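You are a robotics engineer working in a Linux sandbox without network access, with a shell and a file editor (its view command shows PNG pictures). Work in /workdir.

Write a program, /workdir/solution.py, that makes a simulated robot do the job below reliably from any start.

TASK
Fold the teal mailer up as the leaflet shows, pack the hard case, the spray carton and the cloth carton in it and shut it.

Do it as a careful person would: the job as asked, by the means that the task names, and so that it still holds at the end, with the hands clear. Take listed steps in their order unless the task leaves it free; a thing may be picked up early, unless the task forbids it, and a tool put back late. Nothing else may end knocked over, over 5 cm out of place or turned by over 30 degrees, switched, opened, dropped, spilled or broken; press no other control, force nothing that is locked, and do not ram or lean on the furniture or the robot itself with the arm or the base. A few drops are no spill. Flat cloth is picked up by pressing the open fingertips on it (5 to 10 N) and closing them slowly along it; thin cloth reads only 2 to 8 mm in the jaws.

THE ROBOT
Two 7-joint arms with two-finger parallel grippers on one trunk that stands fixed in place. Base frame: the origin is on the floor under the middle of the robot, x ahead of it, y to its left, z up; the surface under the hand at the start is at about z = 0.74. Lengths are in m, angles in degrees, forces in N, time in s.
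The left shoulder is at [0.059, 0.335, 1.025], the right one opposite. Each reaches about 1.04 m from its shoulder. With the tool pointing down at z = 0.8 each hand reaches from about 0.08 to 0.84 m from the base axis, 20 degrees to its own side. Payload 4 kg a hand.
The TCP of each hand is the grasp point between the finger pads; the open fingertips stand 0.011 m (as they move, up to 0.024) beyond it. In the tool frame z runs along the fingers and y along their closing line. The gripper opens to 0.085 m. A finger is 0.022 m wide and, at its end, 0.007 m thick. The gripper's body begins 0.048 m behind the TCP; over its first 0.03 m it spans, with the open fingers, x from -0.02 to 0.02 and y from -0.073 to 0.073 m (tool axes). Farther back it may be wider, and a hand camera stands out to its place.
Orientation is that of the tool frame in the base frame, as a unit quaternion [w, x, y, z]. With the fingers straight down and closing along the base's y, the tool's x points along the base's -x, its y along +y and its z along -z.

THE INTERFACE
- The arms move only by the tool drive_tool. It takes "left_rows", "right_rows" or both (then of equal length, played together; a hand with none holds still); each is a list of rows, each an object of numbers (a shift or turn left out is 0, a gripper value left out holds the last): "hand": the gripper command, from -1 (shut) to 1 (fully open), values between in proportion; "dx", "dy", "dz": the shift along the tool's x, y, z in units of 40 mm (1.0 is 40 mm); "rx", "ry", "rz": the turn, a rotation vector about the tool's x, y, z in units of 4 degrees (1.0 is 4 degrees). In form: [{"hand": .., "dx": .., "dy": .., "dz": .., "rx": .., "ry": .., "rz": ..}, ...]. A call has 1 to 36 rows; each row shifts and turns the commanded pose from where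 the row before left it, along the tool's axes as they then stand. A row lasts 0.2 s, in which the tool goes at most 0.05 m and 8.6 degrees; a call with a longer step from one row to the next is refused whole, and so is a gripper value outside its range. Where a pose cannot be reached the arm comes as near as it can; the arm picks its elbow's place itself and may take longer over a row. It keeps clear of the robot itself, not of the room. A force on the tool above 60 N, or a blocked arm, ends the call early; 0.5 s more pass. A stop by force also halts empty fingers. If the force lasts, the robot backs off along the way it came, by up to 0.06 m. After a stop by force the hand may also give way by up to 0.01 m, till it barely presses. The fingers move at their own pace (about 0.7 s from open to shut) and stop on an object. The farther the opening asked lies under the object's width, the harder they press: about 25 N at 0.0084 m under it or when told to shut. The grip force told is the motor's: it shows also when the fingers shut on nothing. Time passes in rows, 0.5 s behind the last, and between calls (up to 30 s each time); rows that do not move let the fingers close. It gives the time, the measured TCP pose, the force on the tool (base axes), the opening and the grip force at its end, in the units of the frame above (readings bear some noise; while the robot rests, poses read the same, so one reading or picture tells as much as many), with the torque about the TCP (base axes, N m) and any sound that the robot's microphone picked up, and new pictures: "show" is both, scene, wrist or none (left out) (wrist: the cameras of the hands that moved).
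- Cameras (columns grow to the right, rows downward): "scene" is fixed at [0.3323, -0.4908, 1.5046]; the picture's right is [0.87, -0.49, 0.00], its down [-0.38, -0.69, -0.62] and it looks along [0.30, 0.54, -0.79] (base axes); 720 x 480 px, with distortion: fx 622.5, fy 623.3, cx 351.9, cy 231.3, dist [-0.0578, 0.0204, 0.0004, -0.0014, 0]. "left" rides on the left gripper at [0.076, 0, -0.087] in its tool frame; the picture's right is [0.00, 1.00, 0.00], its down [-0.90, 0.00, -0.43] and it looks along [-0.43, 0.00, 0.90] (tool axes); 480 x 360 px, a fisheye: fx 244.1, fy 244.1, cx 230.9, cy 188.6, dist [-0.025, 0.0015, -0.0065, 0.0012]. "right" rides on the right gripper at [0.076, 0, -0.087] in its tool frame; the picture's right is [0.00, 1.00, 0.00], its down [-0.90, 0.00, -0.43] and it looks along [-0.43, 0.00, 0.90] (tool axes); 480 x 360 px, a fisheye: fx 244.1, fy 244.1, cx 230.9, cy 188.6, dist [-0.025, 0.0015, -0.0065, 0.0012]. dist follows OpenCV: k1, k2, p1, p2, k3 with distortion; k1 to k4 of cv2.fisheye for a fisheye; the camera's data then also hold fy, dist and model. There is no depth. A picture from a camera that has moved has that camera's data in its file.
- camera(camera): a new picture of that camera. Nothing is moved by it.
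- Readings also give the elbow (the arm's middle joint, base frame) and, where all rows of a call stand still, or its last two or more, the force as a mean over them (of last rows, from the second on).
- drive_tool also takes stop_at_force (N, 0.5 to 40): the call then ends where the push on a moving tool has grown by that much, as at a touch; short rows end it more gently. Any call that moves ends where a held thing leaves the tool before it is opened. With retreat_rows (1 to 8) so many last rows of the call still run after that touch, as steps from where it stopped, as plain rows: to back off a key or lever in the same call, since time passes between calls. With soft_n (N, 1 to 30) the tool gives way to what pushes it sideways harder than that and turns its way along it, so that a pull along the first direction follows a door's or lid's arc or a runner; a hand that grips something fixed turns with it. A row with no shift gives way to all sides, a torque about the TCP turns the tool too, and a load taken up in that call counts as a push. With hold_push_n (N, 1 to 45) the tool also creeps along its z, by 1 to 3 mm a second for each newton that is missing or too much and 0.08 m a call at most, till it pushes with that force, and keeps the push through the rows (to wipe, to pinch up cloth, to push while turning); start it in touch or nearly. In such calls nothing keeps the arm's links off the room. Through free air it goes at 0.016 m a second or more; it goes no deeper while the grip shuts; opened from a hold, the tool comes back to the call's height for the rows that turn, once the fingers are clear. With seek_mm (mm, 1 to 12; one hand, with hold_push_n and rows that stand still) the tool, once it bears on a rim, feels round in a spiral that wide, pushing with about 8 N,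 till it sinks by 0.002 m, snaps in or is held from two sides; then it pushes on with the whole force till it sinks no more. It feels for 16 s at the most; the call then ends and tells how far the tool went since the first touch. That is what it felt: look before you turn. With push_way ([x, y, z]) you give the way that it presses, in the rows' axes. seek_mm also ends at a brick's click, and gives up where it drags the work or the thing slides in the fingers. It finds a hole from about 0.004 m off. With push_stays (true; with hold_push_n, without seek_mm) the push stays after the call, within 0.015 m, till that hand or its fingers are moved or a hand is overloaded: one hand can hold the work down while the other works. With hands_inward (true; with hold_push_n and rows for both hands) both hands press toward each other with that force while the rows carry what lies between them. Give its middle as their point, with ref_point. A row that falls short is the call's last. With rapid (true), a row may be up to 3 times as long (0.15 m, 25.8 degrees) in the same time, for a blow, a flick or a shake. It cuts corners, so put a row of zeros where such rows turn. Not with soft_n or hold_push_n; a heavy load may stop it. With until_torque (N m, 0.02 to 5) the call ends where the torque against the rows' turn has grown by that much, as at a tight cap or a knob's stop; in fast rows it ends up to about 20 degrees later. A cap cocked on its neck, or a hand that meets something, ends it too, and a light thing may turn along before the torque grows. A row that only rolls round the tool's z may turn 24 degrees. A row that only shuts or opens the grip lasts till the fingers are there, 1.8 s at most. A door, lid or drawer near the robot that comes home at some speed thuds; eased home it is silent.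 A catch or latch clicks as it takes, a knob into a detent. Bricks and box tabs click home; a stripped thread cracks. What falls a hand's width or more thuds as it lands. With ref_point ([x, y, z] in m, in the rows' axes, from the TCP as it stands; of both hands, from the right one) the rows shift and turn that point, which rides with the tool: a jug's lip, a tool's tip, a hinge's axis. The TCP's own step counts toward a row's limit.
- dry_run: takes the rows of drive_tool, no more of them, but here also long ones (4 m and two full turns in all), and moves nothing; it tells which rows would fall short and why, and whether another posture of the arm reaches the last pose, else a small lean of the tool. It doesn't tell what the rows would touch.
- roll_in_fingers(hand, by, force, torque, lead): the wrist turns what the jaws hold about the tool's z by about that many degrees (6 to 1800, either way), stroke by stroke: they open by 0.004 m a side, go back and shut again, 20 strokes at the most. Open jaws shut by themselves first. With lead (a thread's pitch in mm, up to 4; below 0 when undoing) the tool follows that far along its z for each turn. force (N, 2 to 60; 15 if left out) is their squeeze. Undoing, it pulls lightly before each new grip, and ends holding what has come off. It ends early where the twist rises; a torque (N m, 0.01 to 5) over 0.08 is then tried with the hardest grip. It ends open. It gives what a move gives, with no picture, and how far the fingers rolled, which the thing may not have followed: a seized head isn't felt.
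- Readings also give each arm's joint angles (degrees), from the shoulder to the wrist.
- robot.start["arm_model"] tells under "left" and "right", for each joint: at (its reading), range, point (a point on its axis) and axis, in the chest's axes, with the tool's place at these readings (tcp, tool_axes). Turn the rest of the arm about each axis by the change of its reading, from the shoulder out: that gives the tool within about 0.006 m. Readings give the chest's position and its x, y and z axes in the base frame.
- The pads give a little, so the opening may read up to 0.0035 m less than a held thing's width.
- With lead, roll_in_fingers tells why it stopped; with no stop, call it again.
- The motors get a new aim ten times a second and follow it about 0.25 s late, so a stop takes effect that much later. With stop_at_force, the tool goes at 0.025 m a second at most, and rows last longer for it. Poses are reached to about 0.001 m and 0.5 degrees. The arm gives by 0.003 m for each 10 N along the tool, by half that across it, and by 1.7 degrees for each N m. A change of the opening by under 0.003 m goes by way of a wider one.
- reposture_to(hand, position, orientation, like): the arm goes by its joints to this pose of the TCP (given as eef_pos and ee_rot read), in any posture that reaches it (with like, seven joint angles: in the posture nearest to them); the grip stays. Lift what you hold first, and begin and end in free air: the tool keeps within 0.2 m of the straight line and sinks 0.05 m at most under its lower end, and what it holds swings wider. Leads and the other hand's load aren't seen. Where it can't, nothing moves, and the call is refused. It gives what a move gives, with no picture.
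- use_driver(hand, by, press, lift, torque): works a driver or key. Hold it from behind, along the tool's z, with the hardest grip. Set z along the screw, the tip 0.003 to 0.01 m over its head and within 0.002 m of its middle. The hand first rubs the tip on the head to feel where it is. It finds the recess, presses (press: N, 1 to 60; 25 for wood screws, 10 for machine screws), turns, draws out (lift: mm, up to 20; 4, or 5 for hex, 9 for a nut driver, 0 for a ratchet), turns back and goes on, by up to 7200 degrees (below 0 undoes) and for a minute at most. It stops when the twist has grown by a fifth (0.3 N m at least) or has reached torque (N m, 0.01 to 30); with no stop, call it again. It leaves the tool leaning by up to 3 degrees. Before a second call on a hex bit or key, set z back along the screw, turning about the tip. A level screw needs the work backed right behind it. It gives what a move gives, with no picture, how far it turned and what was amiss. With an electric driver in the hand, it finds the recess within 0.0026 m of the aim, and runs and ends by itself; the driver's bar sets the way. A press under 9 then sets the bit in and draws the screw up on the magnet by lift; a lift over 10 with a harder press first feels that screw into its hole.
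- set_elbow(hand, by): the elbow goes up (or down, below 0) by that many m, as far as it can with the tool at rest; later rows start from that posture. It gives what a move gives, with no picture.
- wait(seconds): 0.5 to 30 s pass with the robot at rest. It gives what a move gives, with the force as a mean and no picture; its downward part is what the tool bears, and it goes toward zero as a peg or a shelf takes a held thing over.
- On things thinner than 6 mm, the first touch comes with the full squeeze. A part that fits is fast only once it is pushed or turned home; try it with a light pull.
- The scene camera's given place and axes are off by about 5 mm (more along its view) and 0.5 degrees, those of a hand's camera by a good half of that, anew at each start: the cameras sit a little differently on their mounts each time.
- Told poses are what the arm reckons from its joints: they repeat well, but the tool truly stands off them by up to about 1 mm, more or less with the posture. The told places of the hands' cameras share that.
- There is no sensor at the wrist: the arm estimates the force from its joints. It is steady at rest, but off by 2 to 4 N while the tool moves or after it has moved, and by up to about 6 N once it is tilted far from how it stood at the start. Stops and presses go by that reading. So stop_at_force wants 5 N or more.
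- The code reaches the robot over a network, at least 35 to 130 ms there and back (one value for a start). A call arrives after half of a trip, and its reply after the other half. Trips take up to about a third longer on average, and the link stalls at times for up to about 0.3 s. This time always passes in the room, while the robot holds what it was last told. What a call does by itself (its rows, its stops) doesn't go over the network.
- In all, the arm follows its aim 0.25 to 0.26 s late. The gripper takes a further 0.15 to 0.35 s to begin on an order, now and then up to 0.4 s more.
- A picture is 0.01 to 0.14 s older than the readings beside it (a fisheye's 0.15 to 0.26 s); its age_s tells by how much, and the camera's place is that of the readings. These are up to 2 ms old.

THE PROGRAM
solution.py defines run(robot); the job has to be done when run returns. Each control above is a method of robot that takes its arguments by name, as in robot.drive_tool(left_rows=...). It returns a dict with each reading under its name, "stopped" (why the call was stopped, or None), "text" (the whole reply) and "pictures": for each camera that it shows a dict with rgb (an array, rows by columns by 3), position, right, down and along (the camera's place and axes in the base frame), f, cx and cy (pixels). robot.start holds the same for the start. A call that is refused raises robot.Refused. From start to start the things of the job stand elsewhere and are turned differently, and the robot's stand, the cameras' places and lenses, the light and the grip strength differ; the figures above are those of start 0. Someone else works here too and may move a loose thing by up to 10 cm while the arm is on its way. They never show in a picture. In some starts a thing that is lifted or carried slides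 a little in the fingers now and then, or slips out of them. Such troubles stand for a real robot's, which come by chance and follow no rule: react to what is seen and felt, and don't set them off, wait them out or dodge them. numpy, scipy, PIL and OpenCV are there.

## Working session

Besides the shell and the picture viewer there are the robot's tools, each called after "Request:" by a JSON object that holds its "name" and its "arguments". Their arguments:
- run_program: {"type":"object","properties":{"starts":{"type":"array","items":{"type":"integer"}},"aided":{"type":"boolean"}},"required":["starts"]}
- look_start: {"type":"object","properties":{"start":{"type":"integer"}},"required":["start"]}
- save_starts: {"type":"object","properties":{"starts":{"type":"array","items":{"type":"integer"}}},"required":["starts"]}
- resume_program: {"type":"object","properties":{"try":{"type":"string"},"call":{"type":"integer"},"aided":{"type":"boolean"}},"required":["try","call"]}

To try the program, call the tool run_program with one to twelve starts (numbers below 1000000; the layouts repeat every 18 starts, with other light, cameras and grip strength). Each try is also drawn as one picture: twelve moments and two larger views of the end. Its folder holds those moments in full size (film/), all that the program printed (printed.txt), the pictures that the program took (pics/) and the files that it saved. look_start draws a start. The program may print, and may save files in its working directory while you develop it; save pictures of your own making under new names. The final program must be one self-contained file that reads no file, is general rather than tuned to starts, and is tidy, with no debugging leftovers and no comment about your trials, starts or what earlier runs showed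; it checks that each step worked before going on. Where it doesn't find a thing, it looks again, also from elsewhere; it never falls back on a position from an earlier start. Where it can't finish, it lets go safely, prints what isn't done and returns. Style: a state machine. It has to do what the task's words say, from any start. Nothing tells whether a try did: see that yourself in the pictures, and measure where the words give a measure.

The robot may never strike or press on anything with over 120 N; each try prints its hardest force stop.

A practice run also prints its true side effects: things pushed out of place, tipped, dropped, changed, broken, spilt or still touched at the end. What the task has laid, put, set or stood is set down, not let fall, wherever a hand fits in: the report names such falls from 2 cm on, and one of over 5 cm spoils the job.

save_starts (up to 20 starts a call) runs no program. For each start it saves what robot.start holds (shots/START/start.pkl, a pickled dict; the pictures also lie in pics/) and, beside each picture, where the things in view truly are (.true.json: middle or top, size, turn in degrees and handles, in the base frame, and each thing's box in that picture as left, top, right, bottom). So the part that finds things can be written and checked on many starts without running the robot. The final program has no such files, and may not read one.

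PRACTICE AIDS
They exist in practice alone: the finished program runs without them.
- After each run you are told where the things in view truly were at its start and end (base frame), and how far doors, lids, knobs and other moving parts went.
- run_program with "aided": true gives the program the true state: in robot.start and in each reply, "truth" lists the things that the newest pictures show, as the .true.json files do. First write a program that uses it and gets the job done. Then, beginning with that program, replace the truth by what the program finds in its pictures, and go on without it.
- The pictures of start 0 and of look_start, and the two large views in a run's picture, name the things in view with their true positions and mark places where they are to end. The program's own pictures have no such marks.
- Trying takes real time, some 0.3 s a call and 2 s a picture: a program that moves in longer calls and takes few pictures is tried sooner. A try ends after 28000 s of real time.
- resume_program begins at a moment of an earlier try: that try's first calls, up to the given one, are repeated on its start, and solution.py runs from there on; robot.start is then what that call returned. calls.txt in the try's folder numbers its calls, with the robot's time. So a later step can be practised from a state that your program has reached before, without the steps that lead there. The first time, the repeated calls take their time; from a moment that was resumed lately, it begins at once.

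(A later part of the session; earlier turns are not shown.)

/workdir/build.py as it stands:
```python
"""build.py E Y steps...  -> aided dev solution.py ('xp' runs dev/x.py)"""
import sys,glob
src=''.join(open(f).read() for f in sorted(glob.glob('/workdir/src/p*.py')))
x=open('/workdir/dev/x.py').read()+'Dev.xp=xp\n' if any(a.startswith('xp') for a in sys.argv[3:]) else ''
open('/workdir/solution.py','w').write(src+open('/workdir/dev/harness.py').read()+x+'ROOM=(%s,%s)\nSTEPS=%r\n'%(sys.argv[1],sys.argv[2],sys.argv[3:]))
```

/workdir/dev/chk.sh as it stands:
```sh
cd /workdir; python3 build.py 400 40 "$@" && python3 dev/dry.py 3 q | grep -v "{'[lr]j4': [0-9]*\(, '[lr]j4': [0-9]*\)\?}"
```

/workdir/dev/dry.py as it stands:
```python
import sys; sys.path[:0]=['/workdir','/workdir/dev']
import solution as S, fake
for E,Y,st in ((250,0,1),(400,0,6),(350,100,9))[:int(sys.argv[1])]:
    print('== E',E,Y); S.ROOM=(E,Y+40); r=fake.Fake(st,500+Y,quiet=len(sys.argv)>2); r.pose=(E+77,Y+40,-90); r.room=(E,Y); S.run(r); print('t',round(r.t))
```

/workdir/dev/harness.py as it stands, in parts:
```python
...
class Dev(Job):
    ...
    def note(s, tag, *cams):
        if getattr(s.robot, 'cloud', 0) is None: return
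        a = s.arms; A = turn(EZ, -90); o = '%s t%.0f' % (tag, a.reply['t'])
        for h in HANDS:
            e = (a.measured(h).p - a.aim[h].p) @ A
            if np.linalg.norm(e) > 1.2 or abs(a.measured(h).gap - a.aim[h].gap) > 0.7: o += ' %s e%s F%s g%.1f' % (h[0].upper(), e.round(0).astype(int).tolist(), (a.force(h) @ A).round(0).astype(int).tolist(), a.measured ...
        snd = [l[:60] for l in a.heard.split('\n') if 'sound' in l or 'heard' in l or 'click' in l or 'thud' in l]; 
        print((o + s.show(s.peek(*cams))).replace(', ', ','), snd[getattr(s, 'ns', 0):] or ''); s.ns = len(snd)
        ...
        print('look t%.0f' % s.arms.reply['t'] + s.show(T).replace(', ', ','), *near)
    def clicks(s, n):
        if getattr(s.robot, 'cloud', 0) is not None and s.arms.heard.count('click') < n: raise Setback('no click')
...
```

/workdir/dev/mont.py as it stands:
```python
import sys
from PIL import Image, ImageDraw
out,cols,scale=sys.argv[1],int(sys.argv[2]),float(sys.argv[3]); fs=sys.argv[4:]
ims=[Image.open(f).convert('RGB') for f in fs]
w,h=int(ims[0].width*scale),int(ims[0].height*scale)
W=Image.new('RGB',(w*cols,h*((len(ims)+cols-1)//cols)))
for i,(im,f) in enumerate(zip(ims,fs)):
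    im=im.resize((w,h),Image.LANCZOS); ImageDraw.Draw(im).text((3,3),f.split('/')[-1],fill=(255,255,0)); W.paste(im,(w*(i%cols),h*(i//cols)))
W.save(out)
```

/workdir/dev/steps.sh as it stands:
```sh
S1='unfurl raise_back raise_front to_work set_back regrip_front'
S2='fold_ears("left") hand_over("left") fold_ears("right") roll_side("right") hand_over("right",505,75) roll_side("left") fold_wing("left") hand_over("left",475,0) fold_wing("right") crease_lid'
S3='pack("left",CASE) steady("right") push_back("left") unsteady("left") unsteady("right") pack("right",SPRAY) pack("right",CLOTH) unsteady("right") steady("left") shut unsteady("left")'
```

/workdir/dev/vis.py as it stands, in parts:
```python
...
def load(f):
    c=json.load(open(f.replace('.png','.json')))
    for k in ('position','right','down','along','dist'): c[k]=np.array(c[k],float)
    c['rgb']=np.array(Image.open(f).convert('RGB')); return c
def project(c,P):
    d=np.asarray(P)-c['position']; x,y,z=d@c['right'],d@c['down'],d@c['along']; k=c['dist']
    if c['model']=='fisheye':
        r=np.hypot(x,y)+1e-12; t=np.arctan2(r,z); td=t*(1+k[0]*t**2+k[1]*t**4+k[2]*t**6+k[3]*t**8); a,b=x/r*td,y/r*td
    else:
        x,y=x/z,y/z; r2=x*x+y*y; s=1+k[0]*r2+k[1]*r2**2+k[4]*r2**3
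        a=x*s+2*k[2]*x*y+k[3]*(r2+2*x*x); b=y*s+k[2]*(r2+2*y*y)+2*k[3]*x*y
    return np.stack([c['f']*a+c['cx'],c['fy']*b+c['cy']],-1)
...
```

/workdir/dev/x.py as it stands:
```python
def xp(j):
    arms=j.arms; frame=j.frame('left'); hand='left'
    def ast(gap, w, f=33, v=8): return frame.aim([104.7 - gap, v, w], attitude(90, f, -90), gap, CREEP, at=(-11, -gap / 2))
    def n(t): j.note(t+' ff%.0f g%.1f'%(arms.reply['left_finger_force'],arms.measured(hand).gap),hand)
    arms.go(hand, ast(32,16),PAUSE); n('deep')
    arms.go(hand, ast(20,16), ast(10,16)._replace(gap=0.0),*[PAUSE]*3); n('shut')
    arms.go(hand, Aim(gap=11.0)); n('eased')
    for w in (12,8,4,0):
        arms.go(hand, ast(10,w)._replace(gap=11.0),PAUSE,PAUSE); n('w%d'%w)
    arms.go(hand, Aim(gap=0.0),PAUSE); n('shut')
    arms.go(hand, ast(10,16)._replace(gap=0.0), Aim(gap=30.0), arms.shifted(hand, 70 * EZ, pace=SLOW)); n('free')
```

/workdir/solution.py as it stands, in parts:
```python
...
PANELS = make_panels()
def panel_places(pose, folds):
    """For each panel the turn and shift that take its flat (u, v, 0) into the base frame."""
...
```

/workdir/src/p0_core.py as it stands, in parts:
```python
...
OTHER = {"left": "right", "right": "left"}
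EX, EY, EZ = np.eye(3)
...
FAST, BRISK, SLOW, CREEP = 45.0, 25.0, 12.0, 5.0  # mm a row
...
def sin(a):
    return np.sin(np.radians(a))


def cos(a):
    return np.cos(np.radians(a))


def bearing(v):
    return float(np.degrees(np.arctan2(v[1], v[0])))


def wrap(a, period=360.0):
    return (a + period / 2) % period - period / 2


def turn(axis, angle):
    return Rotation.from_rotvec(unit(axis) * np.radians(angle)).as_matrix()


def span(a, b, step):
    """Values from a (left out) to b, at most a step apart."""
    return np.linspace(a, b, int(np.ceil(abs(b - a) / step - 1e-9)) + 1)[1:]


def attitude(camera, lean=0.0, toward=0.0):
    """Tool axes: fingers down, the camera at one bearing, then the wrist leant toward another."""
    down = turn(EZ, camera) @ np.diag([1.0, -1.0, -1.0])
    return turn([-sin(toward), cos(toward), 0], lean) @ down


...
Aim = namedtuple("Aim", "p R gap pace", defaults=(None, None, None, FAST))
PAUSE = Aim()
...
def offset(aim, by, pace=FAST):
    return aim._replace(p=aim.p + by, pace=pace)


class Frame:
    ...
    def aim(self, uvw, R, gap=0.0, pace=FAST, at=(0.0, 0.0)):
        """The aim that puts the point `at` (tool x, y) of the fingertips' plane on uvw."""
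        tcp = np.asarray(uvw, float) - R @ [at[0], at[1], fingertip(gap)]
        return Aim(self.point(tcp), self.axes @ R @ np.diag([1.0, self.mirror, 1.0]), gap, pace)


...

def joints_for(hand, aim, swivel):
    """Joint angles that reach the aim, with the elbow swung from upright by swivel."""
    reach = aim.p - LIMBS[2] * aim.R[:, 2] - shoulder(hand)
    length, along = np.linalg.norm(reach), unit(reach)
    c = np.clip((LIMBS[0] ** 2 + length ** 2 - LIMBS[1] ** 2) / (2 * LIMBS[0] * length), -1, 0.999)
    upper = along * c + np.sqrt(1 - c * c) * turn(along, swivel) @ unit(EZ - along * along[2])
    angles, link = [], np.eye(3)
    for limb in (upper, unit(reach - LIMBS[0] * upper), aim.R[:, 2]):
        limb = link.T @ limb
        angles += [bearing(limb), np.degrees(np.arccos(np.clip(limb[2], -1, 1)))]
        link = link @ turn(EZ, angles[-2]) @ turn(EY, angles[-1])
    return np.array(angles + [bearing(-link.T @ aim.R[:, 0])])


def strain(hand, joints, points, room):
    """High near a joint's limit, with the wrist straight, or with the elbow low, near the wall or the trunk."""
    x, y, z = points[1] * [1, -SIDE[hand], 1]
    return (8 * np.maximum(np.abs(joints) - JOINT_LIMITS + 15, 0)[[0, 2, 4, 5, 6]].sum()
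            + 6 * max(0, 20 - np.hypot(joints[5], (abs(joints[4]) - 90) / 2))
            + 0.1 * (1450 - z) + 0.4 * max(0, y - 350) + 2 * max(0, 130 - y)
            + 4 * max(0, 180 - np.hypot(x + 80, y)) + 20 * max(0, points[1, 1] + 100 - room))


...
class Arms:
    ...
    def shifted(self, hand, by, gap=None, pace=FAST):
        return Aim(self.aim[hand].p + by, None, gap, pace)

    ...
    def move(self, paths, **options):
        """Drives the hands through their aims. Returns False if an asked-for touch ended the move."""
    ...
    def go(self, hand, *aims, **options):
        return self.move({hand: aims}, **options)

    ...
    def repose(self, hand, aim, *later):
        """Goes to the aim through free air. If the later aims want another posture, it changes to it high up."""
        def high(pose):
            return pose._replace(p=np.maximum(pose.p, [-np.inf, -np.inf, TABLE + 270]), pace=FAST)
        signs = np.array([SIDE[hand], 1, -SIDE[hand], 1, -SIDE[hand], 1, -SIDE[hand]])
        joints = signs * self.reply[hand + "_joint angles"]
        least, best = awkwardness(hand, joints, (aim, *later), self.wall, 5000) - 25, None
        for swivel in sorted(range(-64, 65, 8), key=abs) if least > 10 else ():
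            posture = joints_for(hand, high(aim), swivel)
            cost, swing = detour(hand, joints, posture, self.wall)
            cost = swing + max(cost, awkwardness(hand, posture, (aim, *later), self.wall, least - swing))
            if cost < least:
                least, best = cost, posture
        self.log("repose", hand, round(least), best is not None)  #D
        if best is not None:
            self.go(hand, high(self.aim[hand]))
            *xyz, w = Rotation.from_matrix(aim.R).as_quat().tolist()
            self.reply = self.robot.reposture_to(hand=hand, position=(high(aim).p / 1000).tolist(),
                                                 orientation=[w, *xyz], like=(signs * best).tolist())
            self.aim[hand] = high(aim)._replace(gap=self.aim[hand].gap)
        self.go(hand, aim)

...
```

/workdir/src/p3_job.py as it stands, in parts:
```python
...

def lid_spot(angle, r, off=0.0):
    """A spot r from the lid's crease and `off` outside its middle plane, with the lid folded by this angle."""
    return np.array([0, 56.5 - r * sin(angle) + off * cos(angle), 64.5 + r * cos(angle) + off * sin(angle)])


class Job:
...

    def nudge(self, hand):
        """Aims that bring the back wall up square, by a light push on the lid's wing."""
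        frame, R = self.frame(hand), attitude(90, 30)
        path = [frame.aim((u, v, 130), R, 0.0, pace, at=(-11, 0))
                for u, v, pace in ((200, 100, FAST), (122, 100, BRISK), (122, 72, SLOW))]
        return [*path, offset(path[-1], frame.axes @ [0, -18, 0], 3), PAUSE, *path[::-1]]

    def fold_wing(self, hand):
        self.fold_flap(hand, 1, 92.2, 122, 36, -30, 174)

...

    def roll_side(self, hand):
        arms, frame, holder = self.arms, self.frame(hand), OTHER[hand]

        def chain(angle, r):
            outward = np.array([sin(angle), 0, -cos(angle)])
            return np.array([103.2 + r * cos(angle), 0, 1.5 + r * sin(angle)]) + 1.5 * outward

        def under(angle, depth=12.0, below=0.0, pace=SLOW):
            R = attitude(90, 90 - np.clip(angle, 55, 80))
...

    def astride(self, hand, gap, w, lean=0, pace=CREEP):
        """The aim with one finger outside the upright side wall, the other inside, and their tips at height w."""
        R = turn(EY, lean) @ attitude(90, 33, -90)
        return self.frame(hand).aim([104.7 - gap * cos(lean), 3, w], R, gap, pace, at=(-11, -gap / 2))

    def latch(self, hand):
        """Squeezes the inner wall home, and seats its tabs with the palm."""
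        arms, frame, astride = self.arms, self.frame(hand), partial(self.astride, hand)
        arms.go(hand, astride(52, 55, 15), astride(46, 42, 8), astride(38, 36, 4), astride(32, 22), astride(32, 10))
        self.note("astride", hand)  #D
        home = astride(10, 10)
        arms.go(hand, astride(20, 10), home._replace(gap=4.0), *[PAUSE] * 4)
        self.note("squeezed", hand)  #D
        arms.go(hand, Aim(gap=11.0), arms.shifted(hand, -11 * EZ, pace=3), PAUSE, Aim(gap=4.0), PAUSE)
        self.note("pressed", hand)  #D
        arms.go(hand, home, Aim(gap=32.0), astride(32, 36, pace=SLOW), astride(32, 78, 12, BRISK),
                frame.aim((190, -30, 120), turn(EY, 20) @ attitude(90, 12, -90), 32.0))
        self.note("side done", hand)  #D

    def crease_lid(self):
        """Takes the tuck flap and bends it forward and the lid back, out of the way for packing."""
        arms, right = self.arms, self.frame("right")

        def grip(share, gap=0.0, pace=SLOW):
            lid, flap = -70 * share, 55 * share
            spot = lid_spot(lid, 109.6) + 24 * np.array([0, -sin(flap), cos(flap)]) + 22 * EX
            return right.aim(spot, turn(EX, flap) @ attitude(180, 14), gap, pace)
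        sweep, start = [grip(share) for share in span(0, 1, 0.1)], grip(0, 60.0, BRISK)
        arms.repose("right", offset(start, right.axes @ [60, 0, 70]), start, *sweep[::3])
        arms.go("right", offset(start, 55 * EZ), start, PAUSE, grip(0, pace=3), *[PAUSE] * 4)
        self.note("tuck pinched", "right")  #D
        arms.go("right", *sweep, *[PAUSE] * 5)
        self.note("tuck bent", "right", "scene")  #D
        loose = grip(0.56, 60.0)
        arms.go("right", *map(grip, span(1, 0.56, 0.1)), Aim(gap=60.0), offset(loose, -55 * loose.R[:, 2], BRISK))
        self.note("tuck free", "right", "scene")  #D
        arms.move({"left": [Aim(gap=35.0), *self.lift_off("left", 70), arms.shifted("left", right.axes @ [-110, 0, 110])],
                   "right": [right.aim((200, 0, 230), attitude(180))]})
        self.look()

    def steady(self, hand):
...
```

```bash
cd /workdir && python3 - <<'EOF'
p='src/p0_core.py'; s=open(p).read()
s=s.replace('''def joints_for(hand, aim, swivel):
    """Joint angles that reach the aim, with the elbow swung from upright by swivel."""''','''def postures(hand, aim, swivel):
    """The two sets of joint angles that reach the aim with the elbow swung from upright by swivel."""''')
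s=s.replace('''    return np.array(angles + [bearing(-link.T @ aim.R[:, 0])])
''','''    joints = np.array(angles + [bearing(-link.T @ aim.R[:, 0])])
    return joints, wrap(joints * [1, 1, 1, 1, 1, -1, 1] + [0, 0, 0, 0, 180, 0, 180])
''')
s=s.replace('''        for swivel in sorted(range(-64, 65, 8), key=abs) if least > 10 else ():
            posture = joints_for(hand, high(aim), swivel)
''','''        swivels = sorted(range(-64, 65, 8), key=abs) if least > 10 else ()
        for posture in (posture for swivel in swivels for posture in postures(hand, high(aim), swivel)):
''')
open(p,'w').write(s)
p='src/p3_job.py'; s=open(p).read()
a=s.index('    def nudge('); b=s.index('    def fold_wing(')
s=s[:a]+s[b:]
a=s.index('    def roll_side('); b=s.index('    def crease_lid(')
s=s[:a]+'''    def raise_side(self, hand):
        """Gets a finger under the side's free end and creases the outer wall."""
        arms, frame, holder = self.arms, self.frame(hand), OTHER[hand]

        def under(angle, depth=12.0, pace=SLOW):
            R = attitude(90, 90 - np.clip(angle, 55, 80))
            return frame.aim(side_rim(angle) + R @ [0, 0, depth], R, 30.0, pace, at=(0, 15))
        beside = offset(under(7), frame.axes @ [18, 0, 0], BRISK)
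        up = [under(angle) for angle in span(9, 88, 5)]
        back = [*[under(angle, pace=BRISK) for angle in span(88, 35, 10)], under(35, -25, BRISK)]
        arms.repose(hand, offset(beside, frame.axes @ [-20, 0, 110]), beside, *up, *back)
        arms.go(hand, offset(beside, 40 * EZ, BRISK), beside)
        down = arms.aim[holder]
        arms.go(holder, arms.shifted(holder, 35 * EZ, pace=CREEP))
        arms.go(hand, under(7))
        arms.move({hand: [under(9)], holder: [down._replace(pace=CREEP)]})
        arms.go(hand, *up, *back, offset(back[-1], 30 * EZ))
        self.note("side raised", hand, holder)  #D

    def square_back(self, hand):
        """Brings the back wall up square, by a light push on the lid's wing."""
        frame, R = self.frame(hand), attitude(90, 30)
        path = [frame.aim((u, v, 130), R, 0.0, pace, at=(-11, 0))
                for u, v, pace in ((200, 100, FAST), (122, 100, BRISK), (122, 72, SLOW))]
        self.arms.go(hand, *path, offset(path[-1], frame.axes @ [0, -20, 0], 3), PAUSE, *path[::-1])
        self.note("squared", hand, OTHER[hand])  #D

    def roll_side(self, hand):
        """Rolls the inner wall over the ears and squeezes it home."""
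        arms, frame = self.arms, self.frame(hand)
        R = turn(EY, 20) @ attitude(90, 30, -90)

        def at_rim(angle, off=0.0):
            return frame.aim(side_rim(angle) + R @ [0, off, 16], R, 60.0, BRISK, at=(0, -43))

        def over(angle):
            spot = [103.2 - 52 * sin(angle), 0, 64.5 + 52 * cos(angle) + 1.5 * sin(angle)]
            return frame.aim(spot, R, 60.0, SLOW, at=(-11, -30 - 9 * cos(angle)))

        def astride(gap, w, lean=0, pace=CREEP):
            tilt = turn(EY, lean) @ attitude(90, 33, -90)
            return frame.aim([104.7 - gap * cos(lean), 3, w], tilt, gap, pace, at=(-11, -gap / 2))
        first, home = at_rim(33, 5), astride(10, 10)
        roll = [first, *map(at_rim, span(33, 80, 7)), *map(over, [0, *span(0, 90, 12)])]
        down = [astride(52, 55, 15), astride(46, 42, 8), astride(38, 36, 4), astride(32, 22), astride(32, 10)]
        away = [home, Aim(gap=32.0), astride(32, 36, pace=SLOW), astride(32, 74, pace=BRISK),
                frame.aim((190, -40, 130), attitude(90, 10, -90), 32.0)]
        arms.repose(hand, offset(first, 50 * EZ), *roll, *down, *away, offset(away[-1], 140 * EZ))
        arms.go(hand, *roll[:9])
        self.note("up", hand)  #D
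        arms.go(hand, *roll[9:13])
        self.note("half", hand)  #D
        arms.go(hand, *roll[13:])
        self.note("over", hand)  #D
        arms.go(hand, *down)
        self.note("astride", hand)  #D
        arms.go(hand, astride(20, 10), home._replace(gap=4.0), *[PAUSE] * 4)
        self.note("squeezed", hand)  #D
        arms.go(hand, Aim(gap=11.0), arms.shifted(hand, -11 * EZ, pace=3), PAUSE, Aim(gap=4.0), PAUSE)
        self.note("pressed", hand)  #D
        arms.go(hand, *away)
        self.note("side done", hand)  #D

'''+s[b:]
s=s.replace('''def lid_spot(''','''def side_rim(angle):
    """The free end of the still straight side, on its outer face, with the outer wall at this angle."""
    return np.array([103.2, 0, 1.5]) + turn(EY, -angle) @ [130, 0, -1.5]


def lid_spot(''')
open(p,'w').write(s)
p='dev/harness.py'; s=open(p).read()
s=s.replace("    def clicks(s, n):","    def side(s, h): s.raise_side(h); s.square_back(h); s.roll_side(h)\n    def clicks(s, n):")
open(p,'w').write(s)
EOF
sed -i 's/roll_side/side/g; s/hand_over("right",505,75)/hand_over("right",505,50)/' dev/steps.sh
. dev/steps.sh; sh dev/chk.sh $S1 $S2 | grep -v "'hh': \(1[5-9]\|2.\)}"; python3 dev/dry.py 2 | sed -n '/== E 400/,$p' | grep "roll_side" | awk 'NR%3==1'
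```

```text
== E 250 0
repose right 245 True raise_front
 19 t 55.2 raise_front      L484  r    l sw 14 w -22  27  -91 r sw 16 w  81  53  -77 {'rmast': 12}
 29 t 78.2 set_back         L452  lr   l sw  7 w  -7  18 -101 r sw-13 w -63  73  124 {'leaf': 18}
repose right 73 True fold_flap
repose left 218 True roll_side
repose left 76 True fold_flap
110 t344.4 fold_flap        L536  l    l sw  6 w-167 -60  141 r sw 41 w-133 -32 -150 {'lj5': 7}
111 t349.4 fold_flap        L536  rpl  l sw-22 w -50  79  -64 r sw 41 w-133 -32 -150 {'lj5': 7}
repose right 121 True fold_flap
125 t398.4 fold_flap        L537  r    l sw  0 w -41  27  -80 r sw 16 w-175  13   21 {'rj5': -1}
126 t410.2 fold_flap        L540  r    l sw  0 w -41  27  -80 r sw 58 w-152 -57   57 {'rj5': 0}
repose right 145 True crease_lid
128 t416.2 crease_lid       L631  rpr  l sw  0 w -41  27  -80 r sw-22 w -34  79   91 {'leaf': -36}
t 431
== E 400 0
repose right 102 True set_back
repose right 61 True fold_flap
repose left 218 True roll_side
repose left 76 True fold_flap
108 t341.0 fold_flap        L536  l    l sw  6 w-167 -60  141 r sw 41 w-133 -32 -150 {'lj5': 7}
109 t346.0 fold_flap        L536  rpl  l sw-22 w -50  79  -64 r sw 41 w-133 -32 -150 {'lj5': 7}
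repose right 121 True fold_flap
123 t395.0 fold_flap        L537  r    l sw  0 w -41  27  -80 r sw 16 w-175  13   21 {'rj5': -1}
124 t406.8 fold_flap        L540  r    l sw  0 w -41  27  -80 r sw 58 w-152 -57   57 {'rj5': 0}
repose right 145 True crease_lid
t 427
== E 350 100
repose right 196 True raise_front
repose right 75 True set_back
repose left 63 True roll_side
repose right 95 False fold_flap
114 t367.6 fold_flap        L536  r    l sw  0 w -43  27  -64 r sw 10 w-206 -50 -263 {'rj5': 6, 'rj7': -89}
115 t374.0 fold_flap        L537  r    l sw  0 w -43  27  -64 r sw 40 w-242  31 -273 {'rj7': -100}
116 t385.8 fold_flap        L540  r    l sw  0 w -43  27  -64 r sw  9 w-207 -51 -262 {'rj7': -99}
repose right 247 True crease_lid
117 t386.8 crease_lid       L631  r    l sw  0 w -43  27  -64 r sw  8 w-206 -60 -267 {'rj7': -92}
118 t391.8 crease_lid       L631  rpr  l sw  0 w -43  27  -64 r sw-15 w -27  77   74 {'rj7': -92}
t 406
 72 t251.4 roll_side        L606  r    l sw -2 w -41  31  -75 r sw-11 w -41  82   16 
 75 t260.6 roll_side        L607  r    l sw -2 w -41  31  -75 r sw 14 w -31 -13    8 {'rj4': 9}
 78 t266.2 roll_side        L613  r    l sw -2 w -41  31  -75 r sw  2 w -70 -24   31 
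 81 t273.6 roll_side        L619  r    l sw -2 w -41  31  -75 r sw 14 w-151 -40  130 
 99 t322.6 roll_side        L606  rpl  l sw -6 w -43  28   23 r sw 41 w-133 -32 -150 
102 t328.2 roll_side        L609  l    l sw-17 w-126  18   81 r sw 41 w-133 -32 -150 
105 t334.6 roll_side        L615  l    l sw-25 w-134   1   83 r sw 41 w-133 -32 -150 
```

```bash
cd /workdir && python3 - <<'EOF'
p='src/p0_core.py'; s=open(p).read()
s=s.replace('''def postures(hand, aim, swivel):
    """The two sets of joint angles that reach the aim with the elbow swung from upright by swivel."""''','''def joints_for(hand, aim, swivel):
    """Joint angles that reach the aim, with the elbow swung from upright by swivel."""''')
s=s.replace('''    joints = np.array(angles + [bearing(-link.T @ aim.R[:, 0])])
    return joints, wrap(joints * [1, 1, 1, 1, 1, -1, 1] + [0, 0, 0, 0, 180, 0, 180])
''','''    return np.array(angles + [bearing(-link.T @ aim.R[:, 0])])
''')
s=s.replace('''        swivels = sorted(range(-64, 65, 8), key=abs) if least > 10 else ()
        for posture in (posture for swivel in swivels for posture in postures(hand, high(aim), swivel)):
''','''        for swivel in sorted(range(-64, 65, 8), key=abs) if least > 10 else ():
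            posture = joints_for(hand, high(aim), swivel)
''')
s=s.replace("+ 6 * max(0, 20 - np.hypot(joints[5], (abs(joints[4]) - 90) / 2))","+ 6 * max(0, 20 - np.hypot(joints[5], (abs(joints[4]) - 90) / 2)) + max(0, abs(joints[4]) - 100)")
open(p,'w').write(s)
EOF
. dev/steps.sh; sh dev/chk.sh $S1 $S2 | grep -v "'hh': \(1[5-9]\|2.\)}"; sed -n 55,62p runs/032_start6/calls.txt | cut -c1-200; cat runs/032_start6/printed.txt | head -20
```

```text
== E 250 0
repose right 245 True raise_front
 19 t 55.2 raise_front      L483  r    l sw 14 w -22  27  -91 r sw 16 w  81  53  -77 {'rmast': 12}
 29 t 78.2 set_back         L451  lr   l sw  7 w  -7  18 -101 r sw-13 w -63  73  124 {'leaf': 18}
repose right 73 True fold_flap
repose right 109 True roll_side
repose right 112 True hand_over
repose left 234 True roll_side
t 418
== E 400 0
repose right 102 True set_back
repose right 63 True fold_flap
repose right 109 True roll_side
repose right 112 True hand_over
repose left 234 True roll_side
t 415
== E 350 100
repose right 196 True raise_front
repose right 75 True set_back
repose right 73 True hand_over
repose left 63 True roll_side
t 420
55 144.7 s drive_tool
56 146.1 s drive_tool
57 147.2 s drive_tool
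58 147.3 s camera
59 147.4 s camera
60 150.0 s reposture_to
61 156.7 s drive_tool
62 161.3 s wait
look t33 M [479,40,742] -90 0 
tipped t41 L e[0,1,1] F[-1,1,3] g0.0 R e[-2,-1,1] F[-3,0,1] g85.3 M [474,40,766] -90 17 FW-3 
held t46 L e[-1,2,13] F[-5,-4,26] g0.0 R e[-1,-1,0] F[-3,-1,-1] g85.3 M [479,40,741] -90 0 BW13 FW1 L9 
back free t54 L e[-1,2,13] F[-5,-4,25] g0.0 R e[-2,0,0] F[-3,0,1] g85.3 M [479,40,741] -90 0 BW40 FW1 TF1 
look t56 M [479,40,741] -90 0 BW40 FW1 TF1
pinched t72 L e[0,4,14] F[0,-2,22] g0.0 R e[0,3,1] F[-1,5,1] g3.6 M [484,39,741] -88 0 BW38 FW51 
look t76 M [483,37,745] -89 2 BW38 FW88 RFE-1 ROW2
look t84 M [515,-26,742] -91 0 RFE-1
back deep t124 L e[-1,1,13] F[-1,-1,24] g86.1 R e[-1,4,11] F[1,0,19] g0.0 M [514,-26,741] -91 0 BW162 FW45 LBE-77 L1 RBE-77 
look t130 M [514,-26,742] -91 0 BW100 FW45 LBE-44 RBE-44
pinched t142 L e[-1,1,13] F[-1,-2,23] g86.1 R e[0,0,0] F[-1,-1,-1] g3.2 M [514,-26,742] -91 0 BW100 FW50 LBE-44 L2 RFE-1 
look t147 M [516,-26,742] -91 0 FW90 LBE-44 L2 RFE-2
ear held t161 R e[0,1,5] F[0,-1,12] g2.7 M [515,-29,741] -91 0 BW84 FW90 LBE152 LWT1 RFE-2 
ear free t166 R e[-1,1,5] F[0,-1,12] g2.7 M [515,-29,741] -91 0 BW84 FW90 LBE88 LWT1 RFE-2 
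ear held t176 R e[0,2,5] F[-1,0,12] g3.2 M [517,-29,741] -92 0 BW85 FW90 LBE95 LFE150 LWT1 RFE-2 
ear free t180 R e[0,2,5] F[-1,0,12] g3.2 M [517,-29,741] -92 0 BW85 FW90 LFE87 LWT1 RFE-1 
side 90 t205 R e[0,0,5] F[2,-1,13] g2.7 M [515,-30,741] -91 0 BW82 FW90 LBE88 LFE89 LIW4 LLW5 LOW84 LWT5 RFE-1 
over t208 R e[0,0,5] F[2,-1,12] g2.7 M [515,-30,741] -91 0 BW82 FW90 LBE90 LFE90 LIW19 LLW5 LOW90 LWT71 RFE-1 
astride t211 R e[0,0,5] F[1,-1,12] g2.7 M [515,-30,741] -91 0 BW83 FW89 LBE90 LFE90 LIW80 LLW5 LOW90 LWT82 RFE-1 
squeezed t213 L e[2,-1,0] F[6,-1,0] g9.2 R e[-2,1,5] F[-1,0,11] g2.7 M [515,-28,742] -91 0 BW83 FW89 LBE90 LFE90 LIW111 LLW5 LOW90 LWT69 RFE-1 
```

```bash
cd /workdir && python3 build.py 400 40 look 'holding("right",6)' 'fold_ears("left")' 'hand_over("left")' 'park("right",SPRAY,470,-400,0)' 'fold_ears("right")' 'side("right")' 'clicks(2)' 'hand_over("right",505,50)' 'side("left")' 'clicks(4)' 'fold_wing("left")' 'hand_over("left",475,0)' 'fold_wing("right")' crease_lid
```

```text
(no output)
```

Request:
{"name": "resume_program", "arguments": {"try": "032_start6", "call": 59, "aided": true}}

```text
start 6: the program ran to its end; ended at 316 s after 83 calls; force stops 0; side effects: mo box front is still touched; picture: runs/039_start6/film.png
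truly, at the start (base frame, m): teal mailer middle [0.55, -0.012, 0.741], turned -74.0 degrees; hard case middle [0.498, 0.383, 0.757], turned 43.0 degrees; teal mailer inside top [0.554, -0.01, 0.743], turned -74.0 degrees; spray carton middle [0.504, -0.275, 0.751], turned 76.0 degrees; cloth carton middle [0.727, -0.183, 0.749], turned -158.0 degrees; teal mailer left inner wall middle [0.492, 0.184, 0.741], turned to 0.0 degrees (shut 90.0, open 0.0); teal mailer left wall top middle [0.502, 0.151, 0.741], turned to 0.0 degrees (shut 90.0, open 0.0); teal mailer left back ear middle [0.598, 0.133, 0.741], turned to 0.0 degrees (shut 90.0, open 0.0); teal mailer left outer wall middle [0.512, 0.118, 0.741], turned to -0.0 degrees (shut 90.0, open 0.0); teal mailer left lid wing middle [0.685, 0.148, 0.741], turned to 0.0 degrees (shut 90.0, open 0.0); teal mailer right front ear middle [0.502, -0.156, 0.741], turned to -0.0 degrees (shut 90.0, open 0.0); teal mailer right wall top middle [0.598, -0.175, 0.741], turned to 0.0 degrees (shut 90.0, open 0.0); teal mailer right outer wall middle [0.588, -0.141, 0.741], turned to -0.0 degrees (shut 90.0, open 0.0); teal mailer right inner wall middle [0.608, -0.207, 0.741], turned to 0.0 degrees (shut 90.0, open 0.0); teal mailer front wall middle [0.466, -0.036, 0.741], turned to 0.0 degrees (shut 90.0, open 0.0); teal mailer left front ear middle [0.431, 0.084, 0.741], turned to -0.0 degrees (shut 90.0, open 0.0)
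truly, at the end (base frame, m): teal mailer middle [0.506, 0.013, 0.742], turned -90.0 degrees; hard case middle [0.498, 0.383, 0.757], turned 43.0 degrees; teal mailer inside top [0.51, 0.013, 0.743], turned -90.0 degrees; spray carton middle [0.468, -0.399, 0.751], turned 0.0 degrees; cloth carton middle [0.727, -0.183, 0.749], turned -158.0 degrees; teal mailer left front ear middle [0.474, 0.113, 0.772], turned to 89.7 degrees (shut 90.0, open 0.0); teal mailer front wall middle [0.449, 0.013, 0.773], turned to 89.3 degrees (shut 90.0, open 0.0); teal mailer left back ear middle [0.542, 0.112, 0.775], turned to 92.1 degrees (shut 90.0, open 0.0); teal mailer left outer wall middle [0.506, 0.148, 0.742], turned to 0.6 degrees (shut 90.0, open 0.0); teal mailer right wall top middle [0.506, -0.13, 0.795], turned to 34.2 degrees (shut 90.0, open 0.0); teal mailer right inner wall middle [0.506, -0.102, 0.811], turned to 69.5 degrees (shut 90.0, open 0.0); teal mailer left wall top middle [0.506, 0.183, 0.742], turned to 1.0 degrees (shut 90.0, open 0.0); teal mailer back wall middle [0.567, 0.013, 0.773], turned to 82.3 degrees (shut 90.0, open 0.0); teal mailer right lid wing middle [0.576, -0.102, 0.859], turned to 7.0 degrees (shut 90.0, open 0.0); teal mailer right outer wall middle [0.506, -0.11, 0.767], turned to 51.5 degrees (shut 90.0, open 0.0); teal mailer right front ear middle [0.475, -0.087, 0.772], turned to 90.0 degrees (shut 90.0, open 0.0)
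truly, parts that move: teal mailer left inner wall turns from 90 (shut) to 0 (open) degrees: 0 at the start, -0.3 to 4.8 on the way, 0.2 at the end; teal mailer left wall top turns from 90 (shut) to 0 (open) degrees: 0 at the start, -0.5 to 3 on the way, 1 at the end; teal mailer left back ear turns from 90 (shut) to 0 (open) degrees: 0 at the start, -76.8 to 156 on the way, 92.1 at the end; teal mailer left outer wall turns from 90 (shut) to 0 (open) degrees: -0 at the start, -10.2 to 1.1 on the way, 0.6 at the end; teal mailer left lid wing turns from 90 (shut) to 0 (open) degrees: 0 at the start, 0 to 0 on the way, 0 at the end; teal mailer right front ear turns from 90 (shut) to 0 (open) degrees: -0 at the start, -1.2 to 153.4 on the way, 90 at the end; teal mailer right wall top turns from 90 (shut) to 0 (open) degrees: 0 at the start, 0 to 68.4 on the way, 34.2 at the end; teal mailer right outer wall turns from 90 (shut) to 0 (open) degrees: -0 at the start, -0 to 90.4 on the way, 51.5 at the end
look t147 M [515,-26,742] -91 0 FW90 LBE-44 L2
flap held t169 R e[2,0,6] F[0,-1,12] g2.7 M [515,-28,741] -91 0 BW85 LBE156 
flap free t172 R e[2,0,6] F[0,-1,12] g2.7 M [515,-28,741] -91 0  
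flap held t188 R e[2,0,6] F[0,0,12] g3.2 M [516,-28,741] -91 0 BW87 LBE98 LFE152 
flap free t191 R e[2,1,6] F[0,-1,11] g3.2 M [516,-28,741] -91 0  
look t207 M [506,13,741] -90 0 BW89 LBE92 LFE90
gripped spray carton t219 L e[0,1,6] F[-1,-2,11] g2.7 R e[0,0,0] F[-2,0,0] g27.9  
lowered spray carton t225 L e[0,1,6] F[-1,-3,11] g2.7 R e[0,0,0] F[0,0,2] g27.9 M [506,13,741] -90 0  
flap held t246 L e[0,1,4] F[2,-2,10] g2.7 M [508,13,742] -90 0 BW82 RBE152 
flap free t249 L e[0,1,4] F[0,-1,8] g3.2 M [507,13,742] -90 0  
flap held t264 L e[-1,1,4] F[1,1,8] g3.2 M [507,14,742] -90 0 BW86 RBE101 RFE153 
flap free t268 L e[0,1,4] F[-1,0,7] g3.2 M [507,13,742] -90 0  
side raised t285 L e[0,1,4] F[0,0,9] g2.7 M [506,13,742] -90 0  
squared t290 L e[0,1,4] F[1,0,10] g2.7 M [506,13,741] -90 0 BW92 
repose right 106 True roll_side
up t300 L e[-1,1,4] F[-4,-2,8] g2.7 M [507,15,742] -90 0 RBE90 RFE91 RIW5 RLW7 ROW85 RWT6 
half t302 L e[-1,1,3] F[-3,-2,9] g2.7 M [507,15,742] -90 0 RBE92 RIW14 ROW90 RWT31 
over t304 L e[-1,1,3] F[-3,-2,8] g2.7 M [506,15,741] -90 0 BW78 RBE98 RIW23 RWT68 
astride t307 L e[-1,1,3] F[-3,-2,8] g2.7 R e[1,0,0] F[0,2,2] g32.3 M [507,15,741] -90 0 RBE92 RIW104 RWT55 
squeezed t309 L e[0,1,3] F[-1,-1,7] g2.7 R e[1,0,-1] F[-3,1,0] g9.2 M [507,13,741] -90 0 BW80 RBE90 RIW122 RWT58 
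pressed t312 L e[0,1,3] F[-1,-1,9] g2.7 R e[0,0,9] F[-1,-4,20] g9.7 M [507,13,741] -90 0  
side done t316 L e[1,1,3] F[0,0,6] g2.7 M [506,13,742] -90 0 BW82 RIW70 ROW52 RWT34 
SETBACK clicks(2) no click
setback t316 L e[1,1,3] F[0,0,6] g2.7 M [506,13,742] -90 0
```

```bash
cd /workdir && ls runs/039_start6/pics | grep png | tail -16; ls runs/039_start6/film; python3 dev/mont.py pics/m.png 3 1.2 $(ls runs/039_start6/pics/*.png | tail -10 | head -6)
```

```text
139_right.png
140_left.png
142_right.png
143_left.png
151_right.png
152_left.png
154_right.png
155_left.png
161_right.png
163_right.png
165_right.png
167_right.png
169_right.png
171_right.png
173_right.png
174_scene.png
00_22s.png
01_46s.png
02_60s.png
03_84s.png
04_99s.png
05_130s.png
06_146s.png
07_179s.png
08_204s.png
09_246s.png
10_285s.png
11_316s.png
```

View /workdir/pics/m.png

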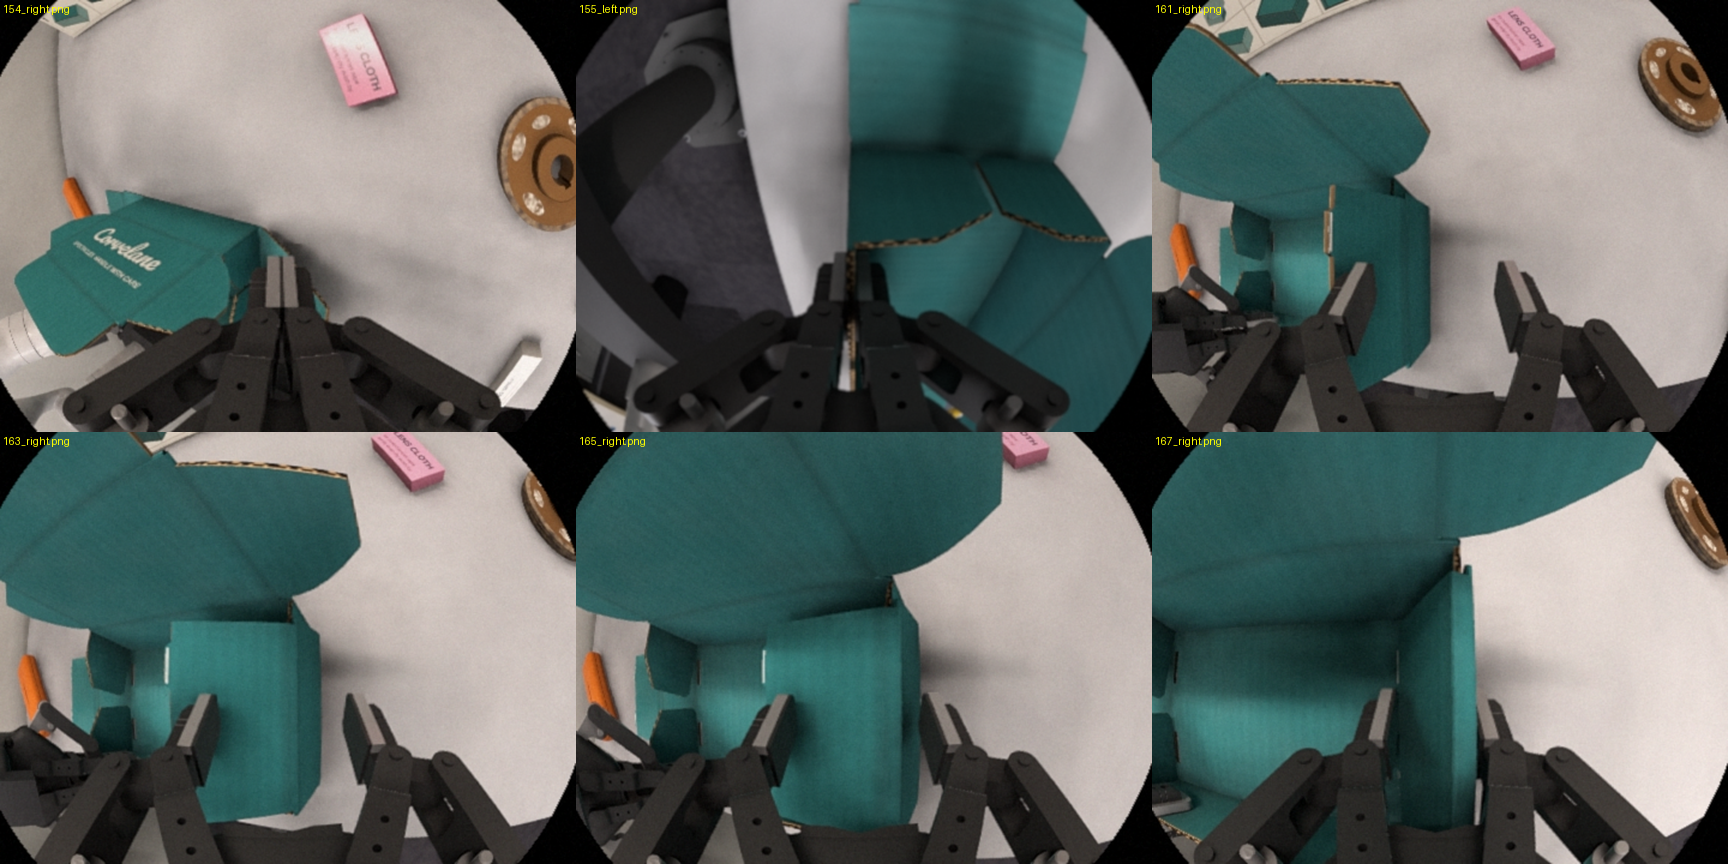

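```bash
cd /workdir && ls runs/039_start6/pics | tail -6; cat > dev/ov.py <<'EOF'
import sys; sys.path[:0]=['/workdir','/workdir/dev']
from solution import *
from vis import load, project
from PIL import Image
N={''.join(w[0] for w in n.split()).upper():n for n in PANELS}
def draw(f,pose,folds,sc=2):
    c=load(f); im=cv2.resize(c['rgb'],None,fx=sc,fy=sc,interpolation=cv2.INTER_CUBIC)
    pl=panel_places(pose,{N[k]:v for k,v in folds.items()})
    for n,p in PANELS.items():
        o=np.c_[np.array(p.outline,float),np.zeros(len(p.outline))]; R,t=pl[n]
        for a,b in zip(o,np.roll(o,-1,0)):
            px=project(c,(np.linspace(a,b,20)@R.T+t)/1000)
            cv2.polylines(im,[((px+.5)*sc-.5).round().astype(np.int32)],False,(255,255,0),1)
    return im
EOF
python3 - <<'EOF'
import sys; sys.path[:0]=['/workdir/dev']
from ov import *
b=dict(FW=89,LBE=92,LFE=90,RFE=90,RBE=90,RLW=7,L=2)
d='/workdir/runs/039_start6/pics/'
ims=[draw(d+'161_right.png',(507,15,-90),{**b,'BW':92,'ROW':85,'RWT':6,'RIW':5}),draw(d+'163_right.png',(507,15,-90),{**b,'BW':92,'ROW':90,'RWT':31,'RIW':14})]
Image.fromarray(np.hstack(ims)[:560]).save('/workdir/pics/a.png')
EOF
```

```text
171_right.json
171_right.png
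173_right.json
173_right.png
174_scene.json
174_scene.png
```

View /workdir/pics/a.png

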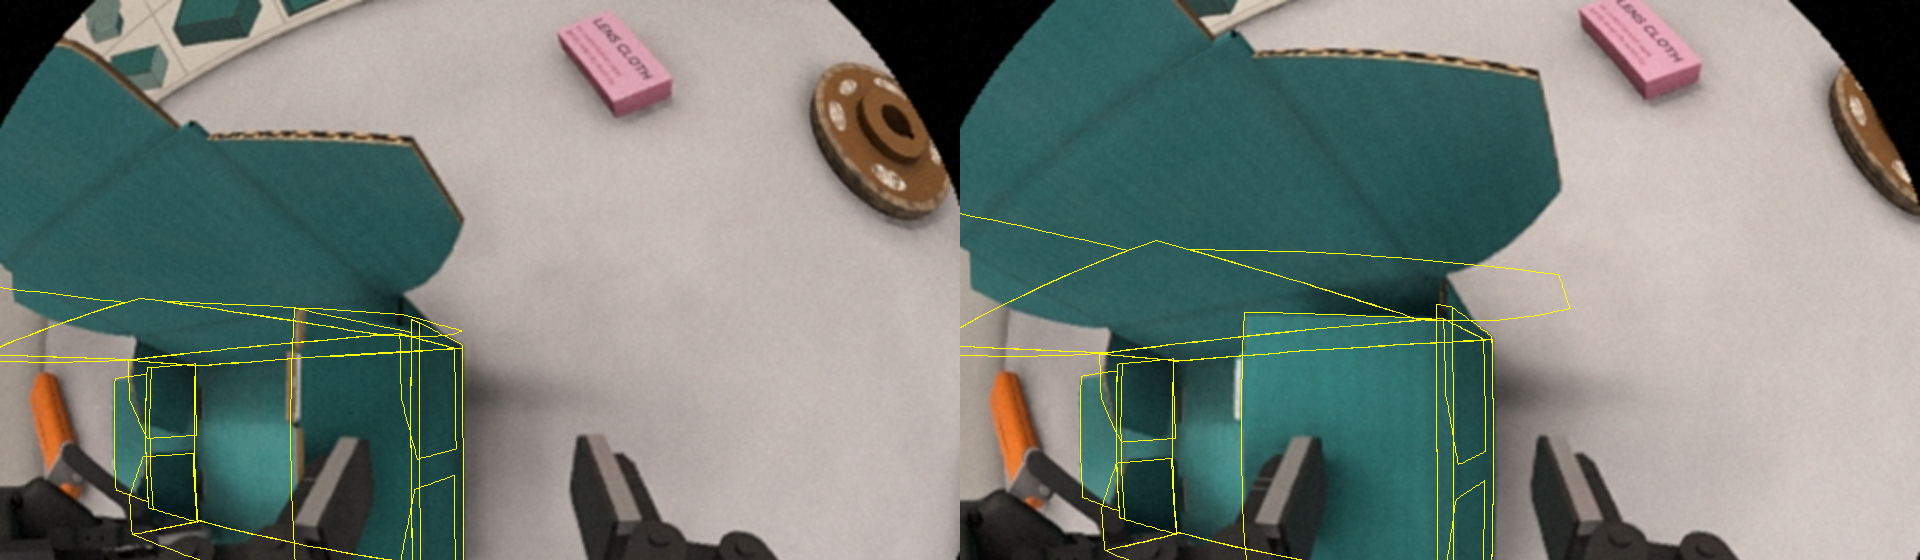

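```bash
cd /workdir && python3 - <<'EOF'
p='src/p3_job.py'; s=open(p).read()
s=s.replace('''def side_rim(angle):
    """The free end of the still straight side, on its outer face, with the outer wall at this angle."""
    return np.array([103.2, 0, 1.5]) + turn(EY, -angle) @ [130, 0, -1.5]
''','''def side_spot(angle, r=130.0):
    """A spot r from the floor on the outside of the side, with the outer wall at this angle."""
    return np.array([103.2, 0, 1.5]) + turn(EY, -angle) @ [r, 0, -1.5]
''').replace("side_rim","side_spot")
a=s.index('    def roll_side('); b=s.index('    def crease_lid(')
s=s[:a]+'''    def astride(self, hand, gap, w, lean=0, pace=CREEP):
        """The aim with one finger outside the upright side wall, the other inside, and their tips at height w."""
        R = turn(EY, lean) @ attitude(90, 33, -90)
        return self.frame(hand).aim([104.7 - gap * cos(lean), 3, w], R, gap, pace, at=(-11, -gap / 2))

    def cradle(self, hand, angle):
        """The aim with the outer finger under the outer wall, which stands at this angle."""
        R, gap = turn(EY, 74 - 0.6 * angle) @ attitude(90, 30, -90), np.interp(angle, [60, 90], [85, 60])
        return self.frame(hand).aim(side_spot(angle, 46), R, gap, SLOW, at=(-11, gap / 2))

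    def roll_side(self, hand):
        """Rolls the inner wall over the ears, which creases the wall's top."""
        arms, frame, astride = self.arms, self.frame(hand), partial(self.astride, hand)
        R = turn(EY, 20) @ attitude(90, 30, -90)

        def at_rim(angle, off=0.0):
            return frame.aim(side_spot(angle) + R @ [0, off, 16], R, 60.0, BRISK, at=(0, -43))

        def over(angle):
            spot = [103.2 - 52 * sin(angle), 0, 64.5 + 52 * cos(angle) + 1.5 * sin(angle)]
            return frame.aim(spot, R, 60.0, SLOW, at=(-11, -30 - 9 * cos(angle)))
        roll = [at_rim(33, 5), *map(at_rim, span(33, 80, 7)), *map(over, [0, *span(0, 90, 12)]),
                astride(52, 55, 15), astride(46, 42, 8), astride(38, 36, 4)]
        back = [self.cradle(hand, angle) for angle in span(100, 40, 10)]
        back.append(offset(back[-1], -60 * back[-1].R[:, 2], BRISK))
        arms.repose(hand, offset(roll[0], 50 * EZ), *roll, *back)
        arms.go(hand, *roll)
        self.note("over", hand, "scene")  #D
        arms.go(hand, *back)
        self.note("rolled", hand, "scene")  #D

    def latch(self, hand):
        """Squeezes the inner wall home, and seats its tabs with the palm."""
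        arms, frame, astride = self.arms, self.frame(hand), partial(self.astride, hand)
        home, up = astride(10, 10), [self.cradle(hand, angle) for angle in span(30, 90, 10)]
        down = [astride(52, 55, 15), astride(46, 42, 8), astride(38, 36, 4), astride(32, 22), astride(32, 10)]
        away = [home, Aim(gap=32.0), astride(32, 36, pace=SLOW), astride(32, 74, pace=BRISK),
                frame.aim((190, -40, 130), attitude(90, 10, -90), 32.0)]
        arms.repose(hand, offset(up[0], -60 * up[0].R[:, 2]), *up, *down, *away, offset(away[-1], 140 * EZ))
        arms.go(hand, *up)
        self.note("up", hand, "scene")  #D
        arms.go(hand, *down)
        self.note("astride", hand)  #D
        arms.go(hand, astride(20, 10), home._replace(gap=4.0), *[PAUSE] * 4)
        self.note("squeezed", hand)  #D
        arms.go(hand, Aim(gap=11.0), arms.shifted(hand, -11 * EZ, pace=3), PAUSE, Aim(gap=4.0), PAUSE)
        self.note("pressed", hand)  #D
        arms.go(hand, *away)
        self.note("side done", hand)  #D

'''+s[b:]
s=s.replace("frame.axes @ [0, -20, 0], 3)","frame.axes @ [0, -18, 0], 3)")
open(p,'w').write(s)
p='dev/harness.py'; s=open(p).read()
s=s.replace("s.raise_side(h); s.square_back(h); s.roll_side(h)","s.raise_side(h); s.roll_side(h); s.square_back(h); s.latch(h)")
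open(p,'w').write(s)
EOF
. dev/steps.sh; sh dev/chk.sh $S1 $S2 | grep -v "'hh': \(1[5-9]\|2.\)}"; tail -3 runs/039_start6/calls.txt
python3 build.py 400 40 look 'holding("left",5)' 'square_back("right")' 'latch("right")' 'clicks(2)' 'hand_over("right",505,50)' 'side("left")' 'clicks(4)' 'fold_wing("left")' 'hand_over("left",475,0)' 'fold_wing("right")' crease_lid
```

```text
== E 250 0
repose right 245 True raise_front
 19 t 55.2 raise_front      L483  r    l sw 14 w -22  27  -91 r sw 16 w  81  53  -77 {'rmast': 12}
 29 t 78.2 set_back         L451  lr   l sw  7 w  -7  18 -101 r sw-13 w -63  73  124 {'leaf': 18}
repose right 73 True fold_flap
repose right 78 True roll_side
repose right 155 False latch
repose left 210 True roll_side
repose left 238 False latch
107 t347.2 latch            L632  l    l sw  5 w-165 -40  137 r sw 12 w -12  24   84 {'hh': 16, 'lj5': 10}
repose left 94 True fold_flap
108 t348.4 fold_flap        L535  l    l sw  4 w-169 -60  142 r sw 12 w -12  24   84 {'lj5': 5}
109 t353.4 fold_flap        L535  rpl  l sw-22 w -50  79  -64 r sw 12 w -12  24   84 {'lj5': 5}
t 433
== E 400 0
repose right 102 True set_back
repose right 63 True fold_flap
repose right 78 True roll_side
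repose right 155 False latch
repose left 210 True roll_side
repose left 238 False latch
105 t343.8 latch            L632  l    l sw  5 w-165 -40  137 r sw 12 w -12  24   84 {'hh': 16, 'lj5': 10}
repose left 94 True fold_flap
106 t345.0 fold_flap        L535  l    l sw  4 w-169 -60  142 r sw 12 w -12  24   84 {'lj5': 5}
107 t350.0 fold_flap        L535  rpl  l sw-22 w -50  79  -64 r sw 12 w -12  24   84 {'lj5': 5}
t 429
== E 350 100
repose right 196 True raise_front
repose right 75 True set_back
repose right 61 True roll_side
repose right 111 True hand_over
repose left 127 False roll_side
repose left 235 True latch
repose left 89 True fold_flap
112 t359.4 fold_flap        L535  l    l sw  5 w-171 -57  156 r sw 26 w  23  26   40 {'lj5': 3}
113 t364.4 fold_flap        L535  rpl  l sw-22 w -47  85  -54 r sw 26 w  23  26   40 {'lj5': 3}
t 440
140 316.1 s drive_tool
141 316.2 s camera
142 316.3 s camera
```

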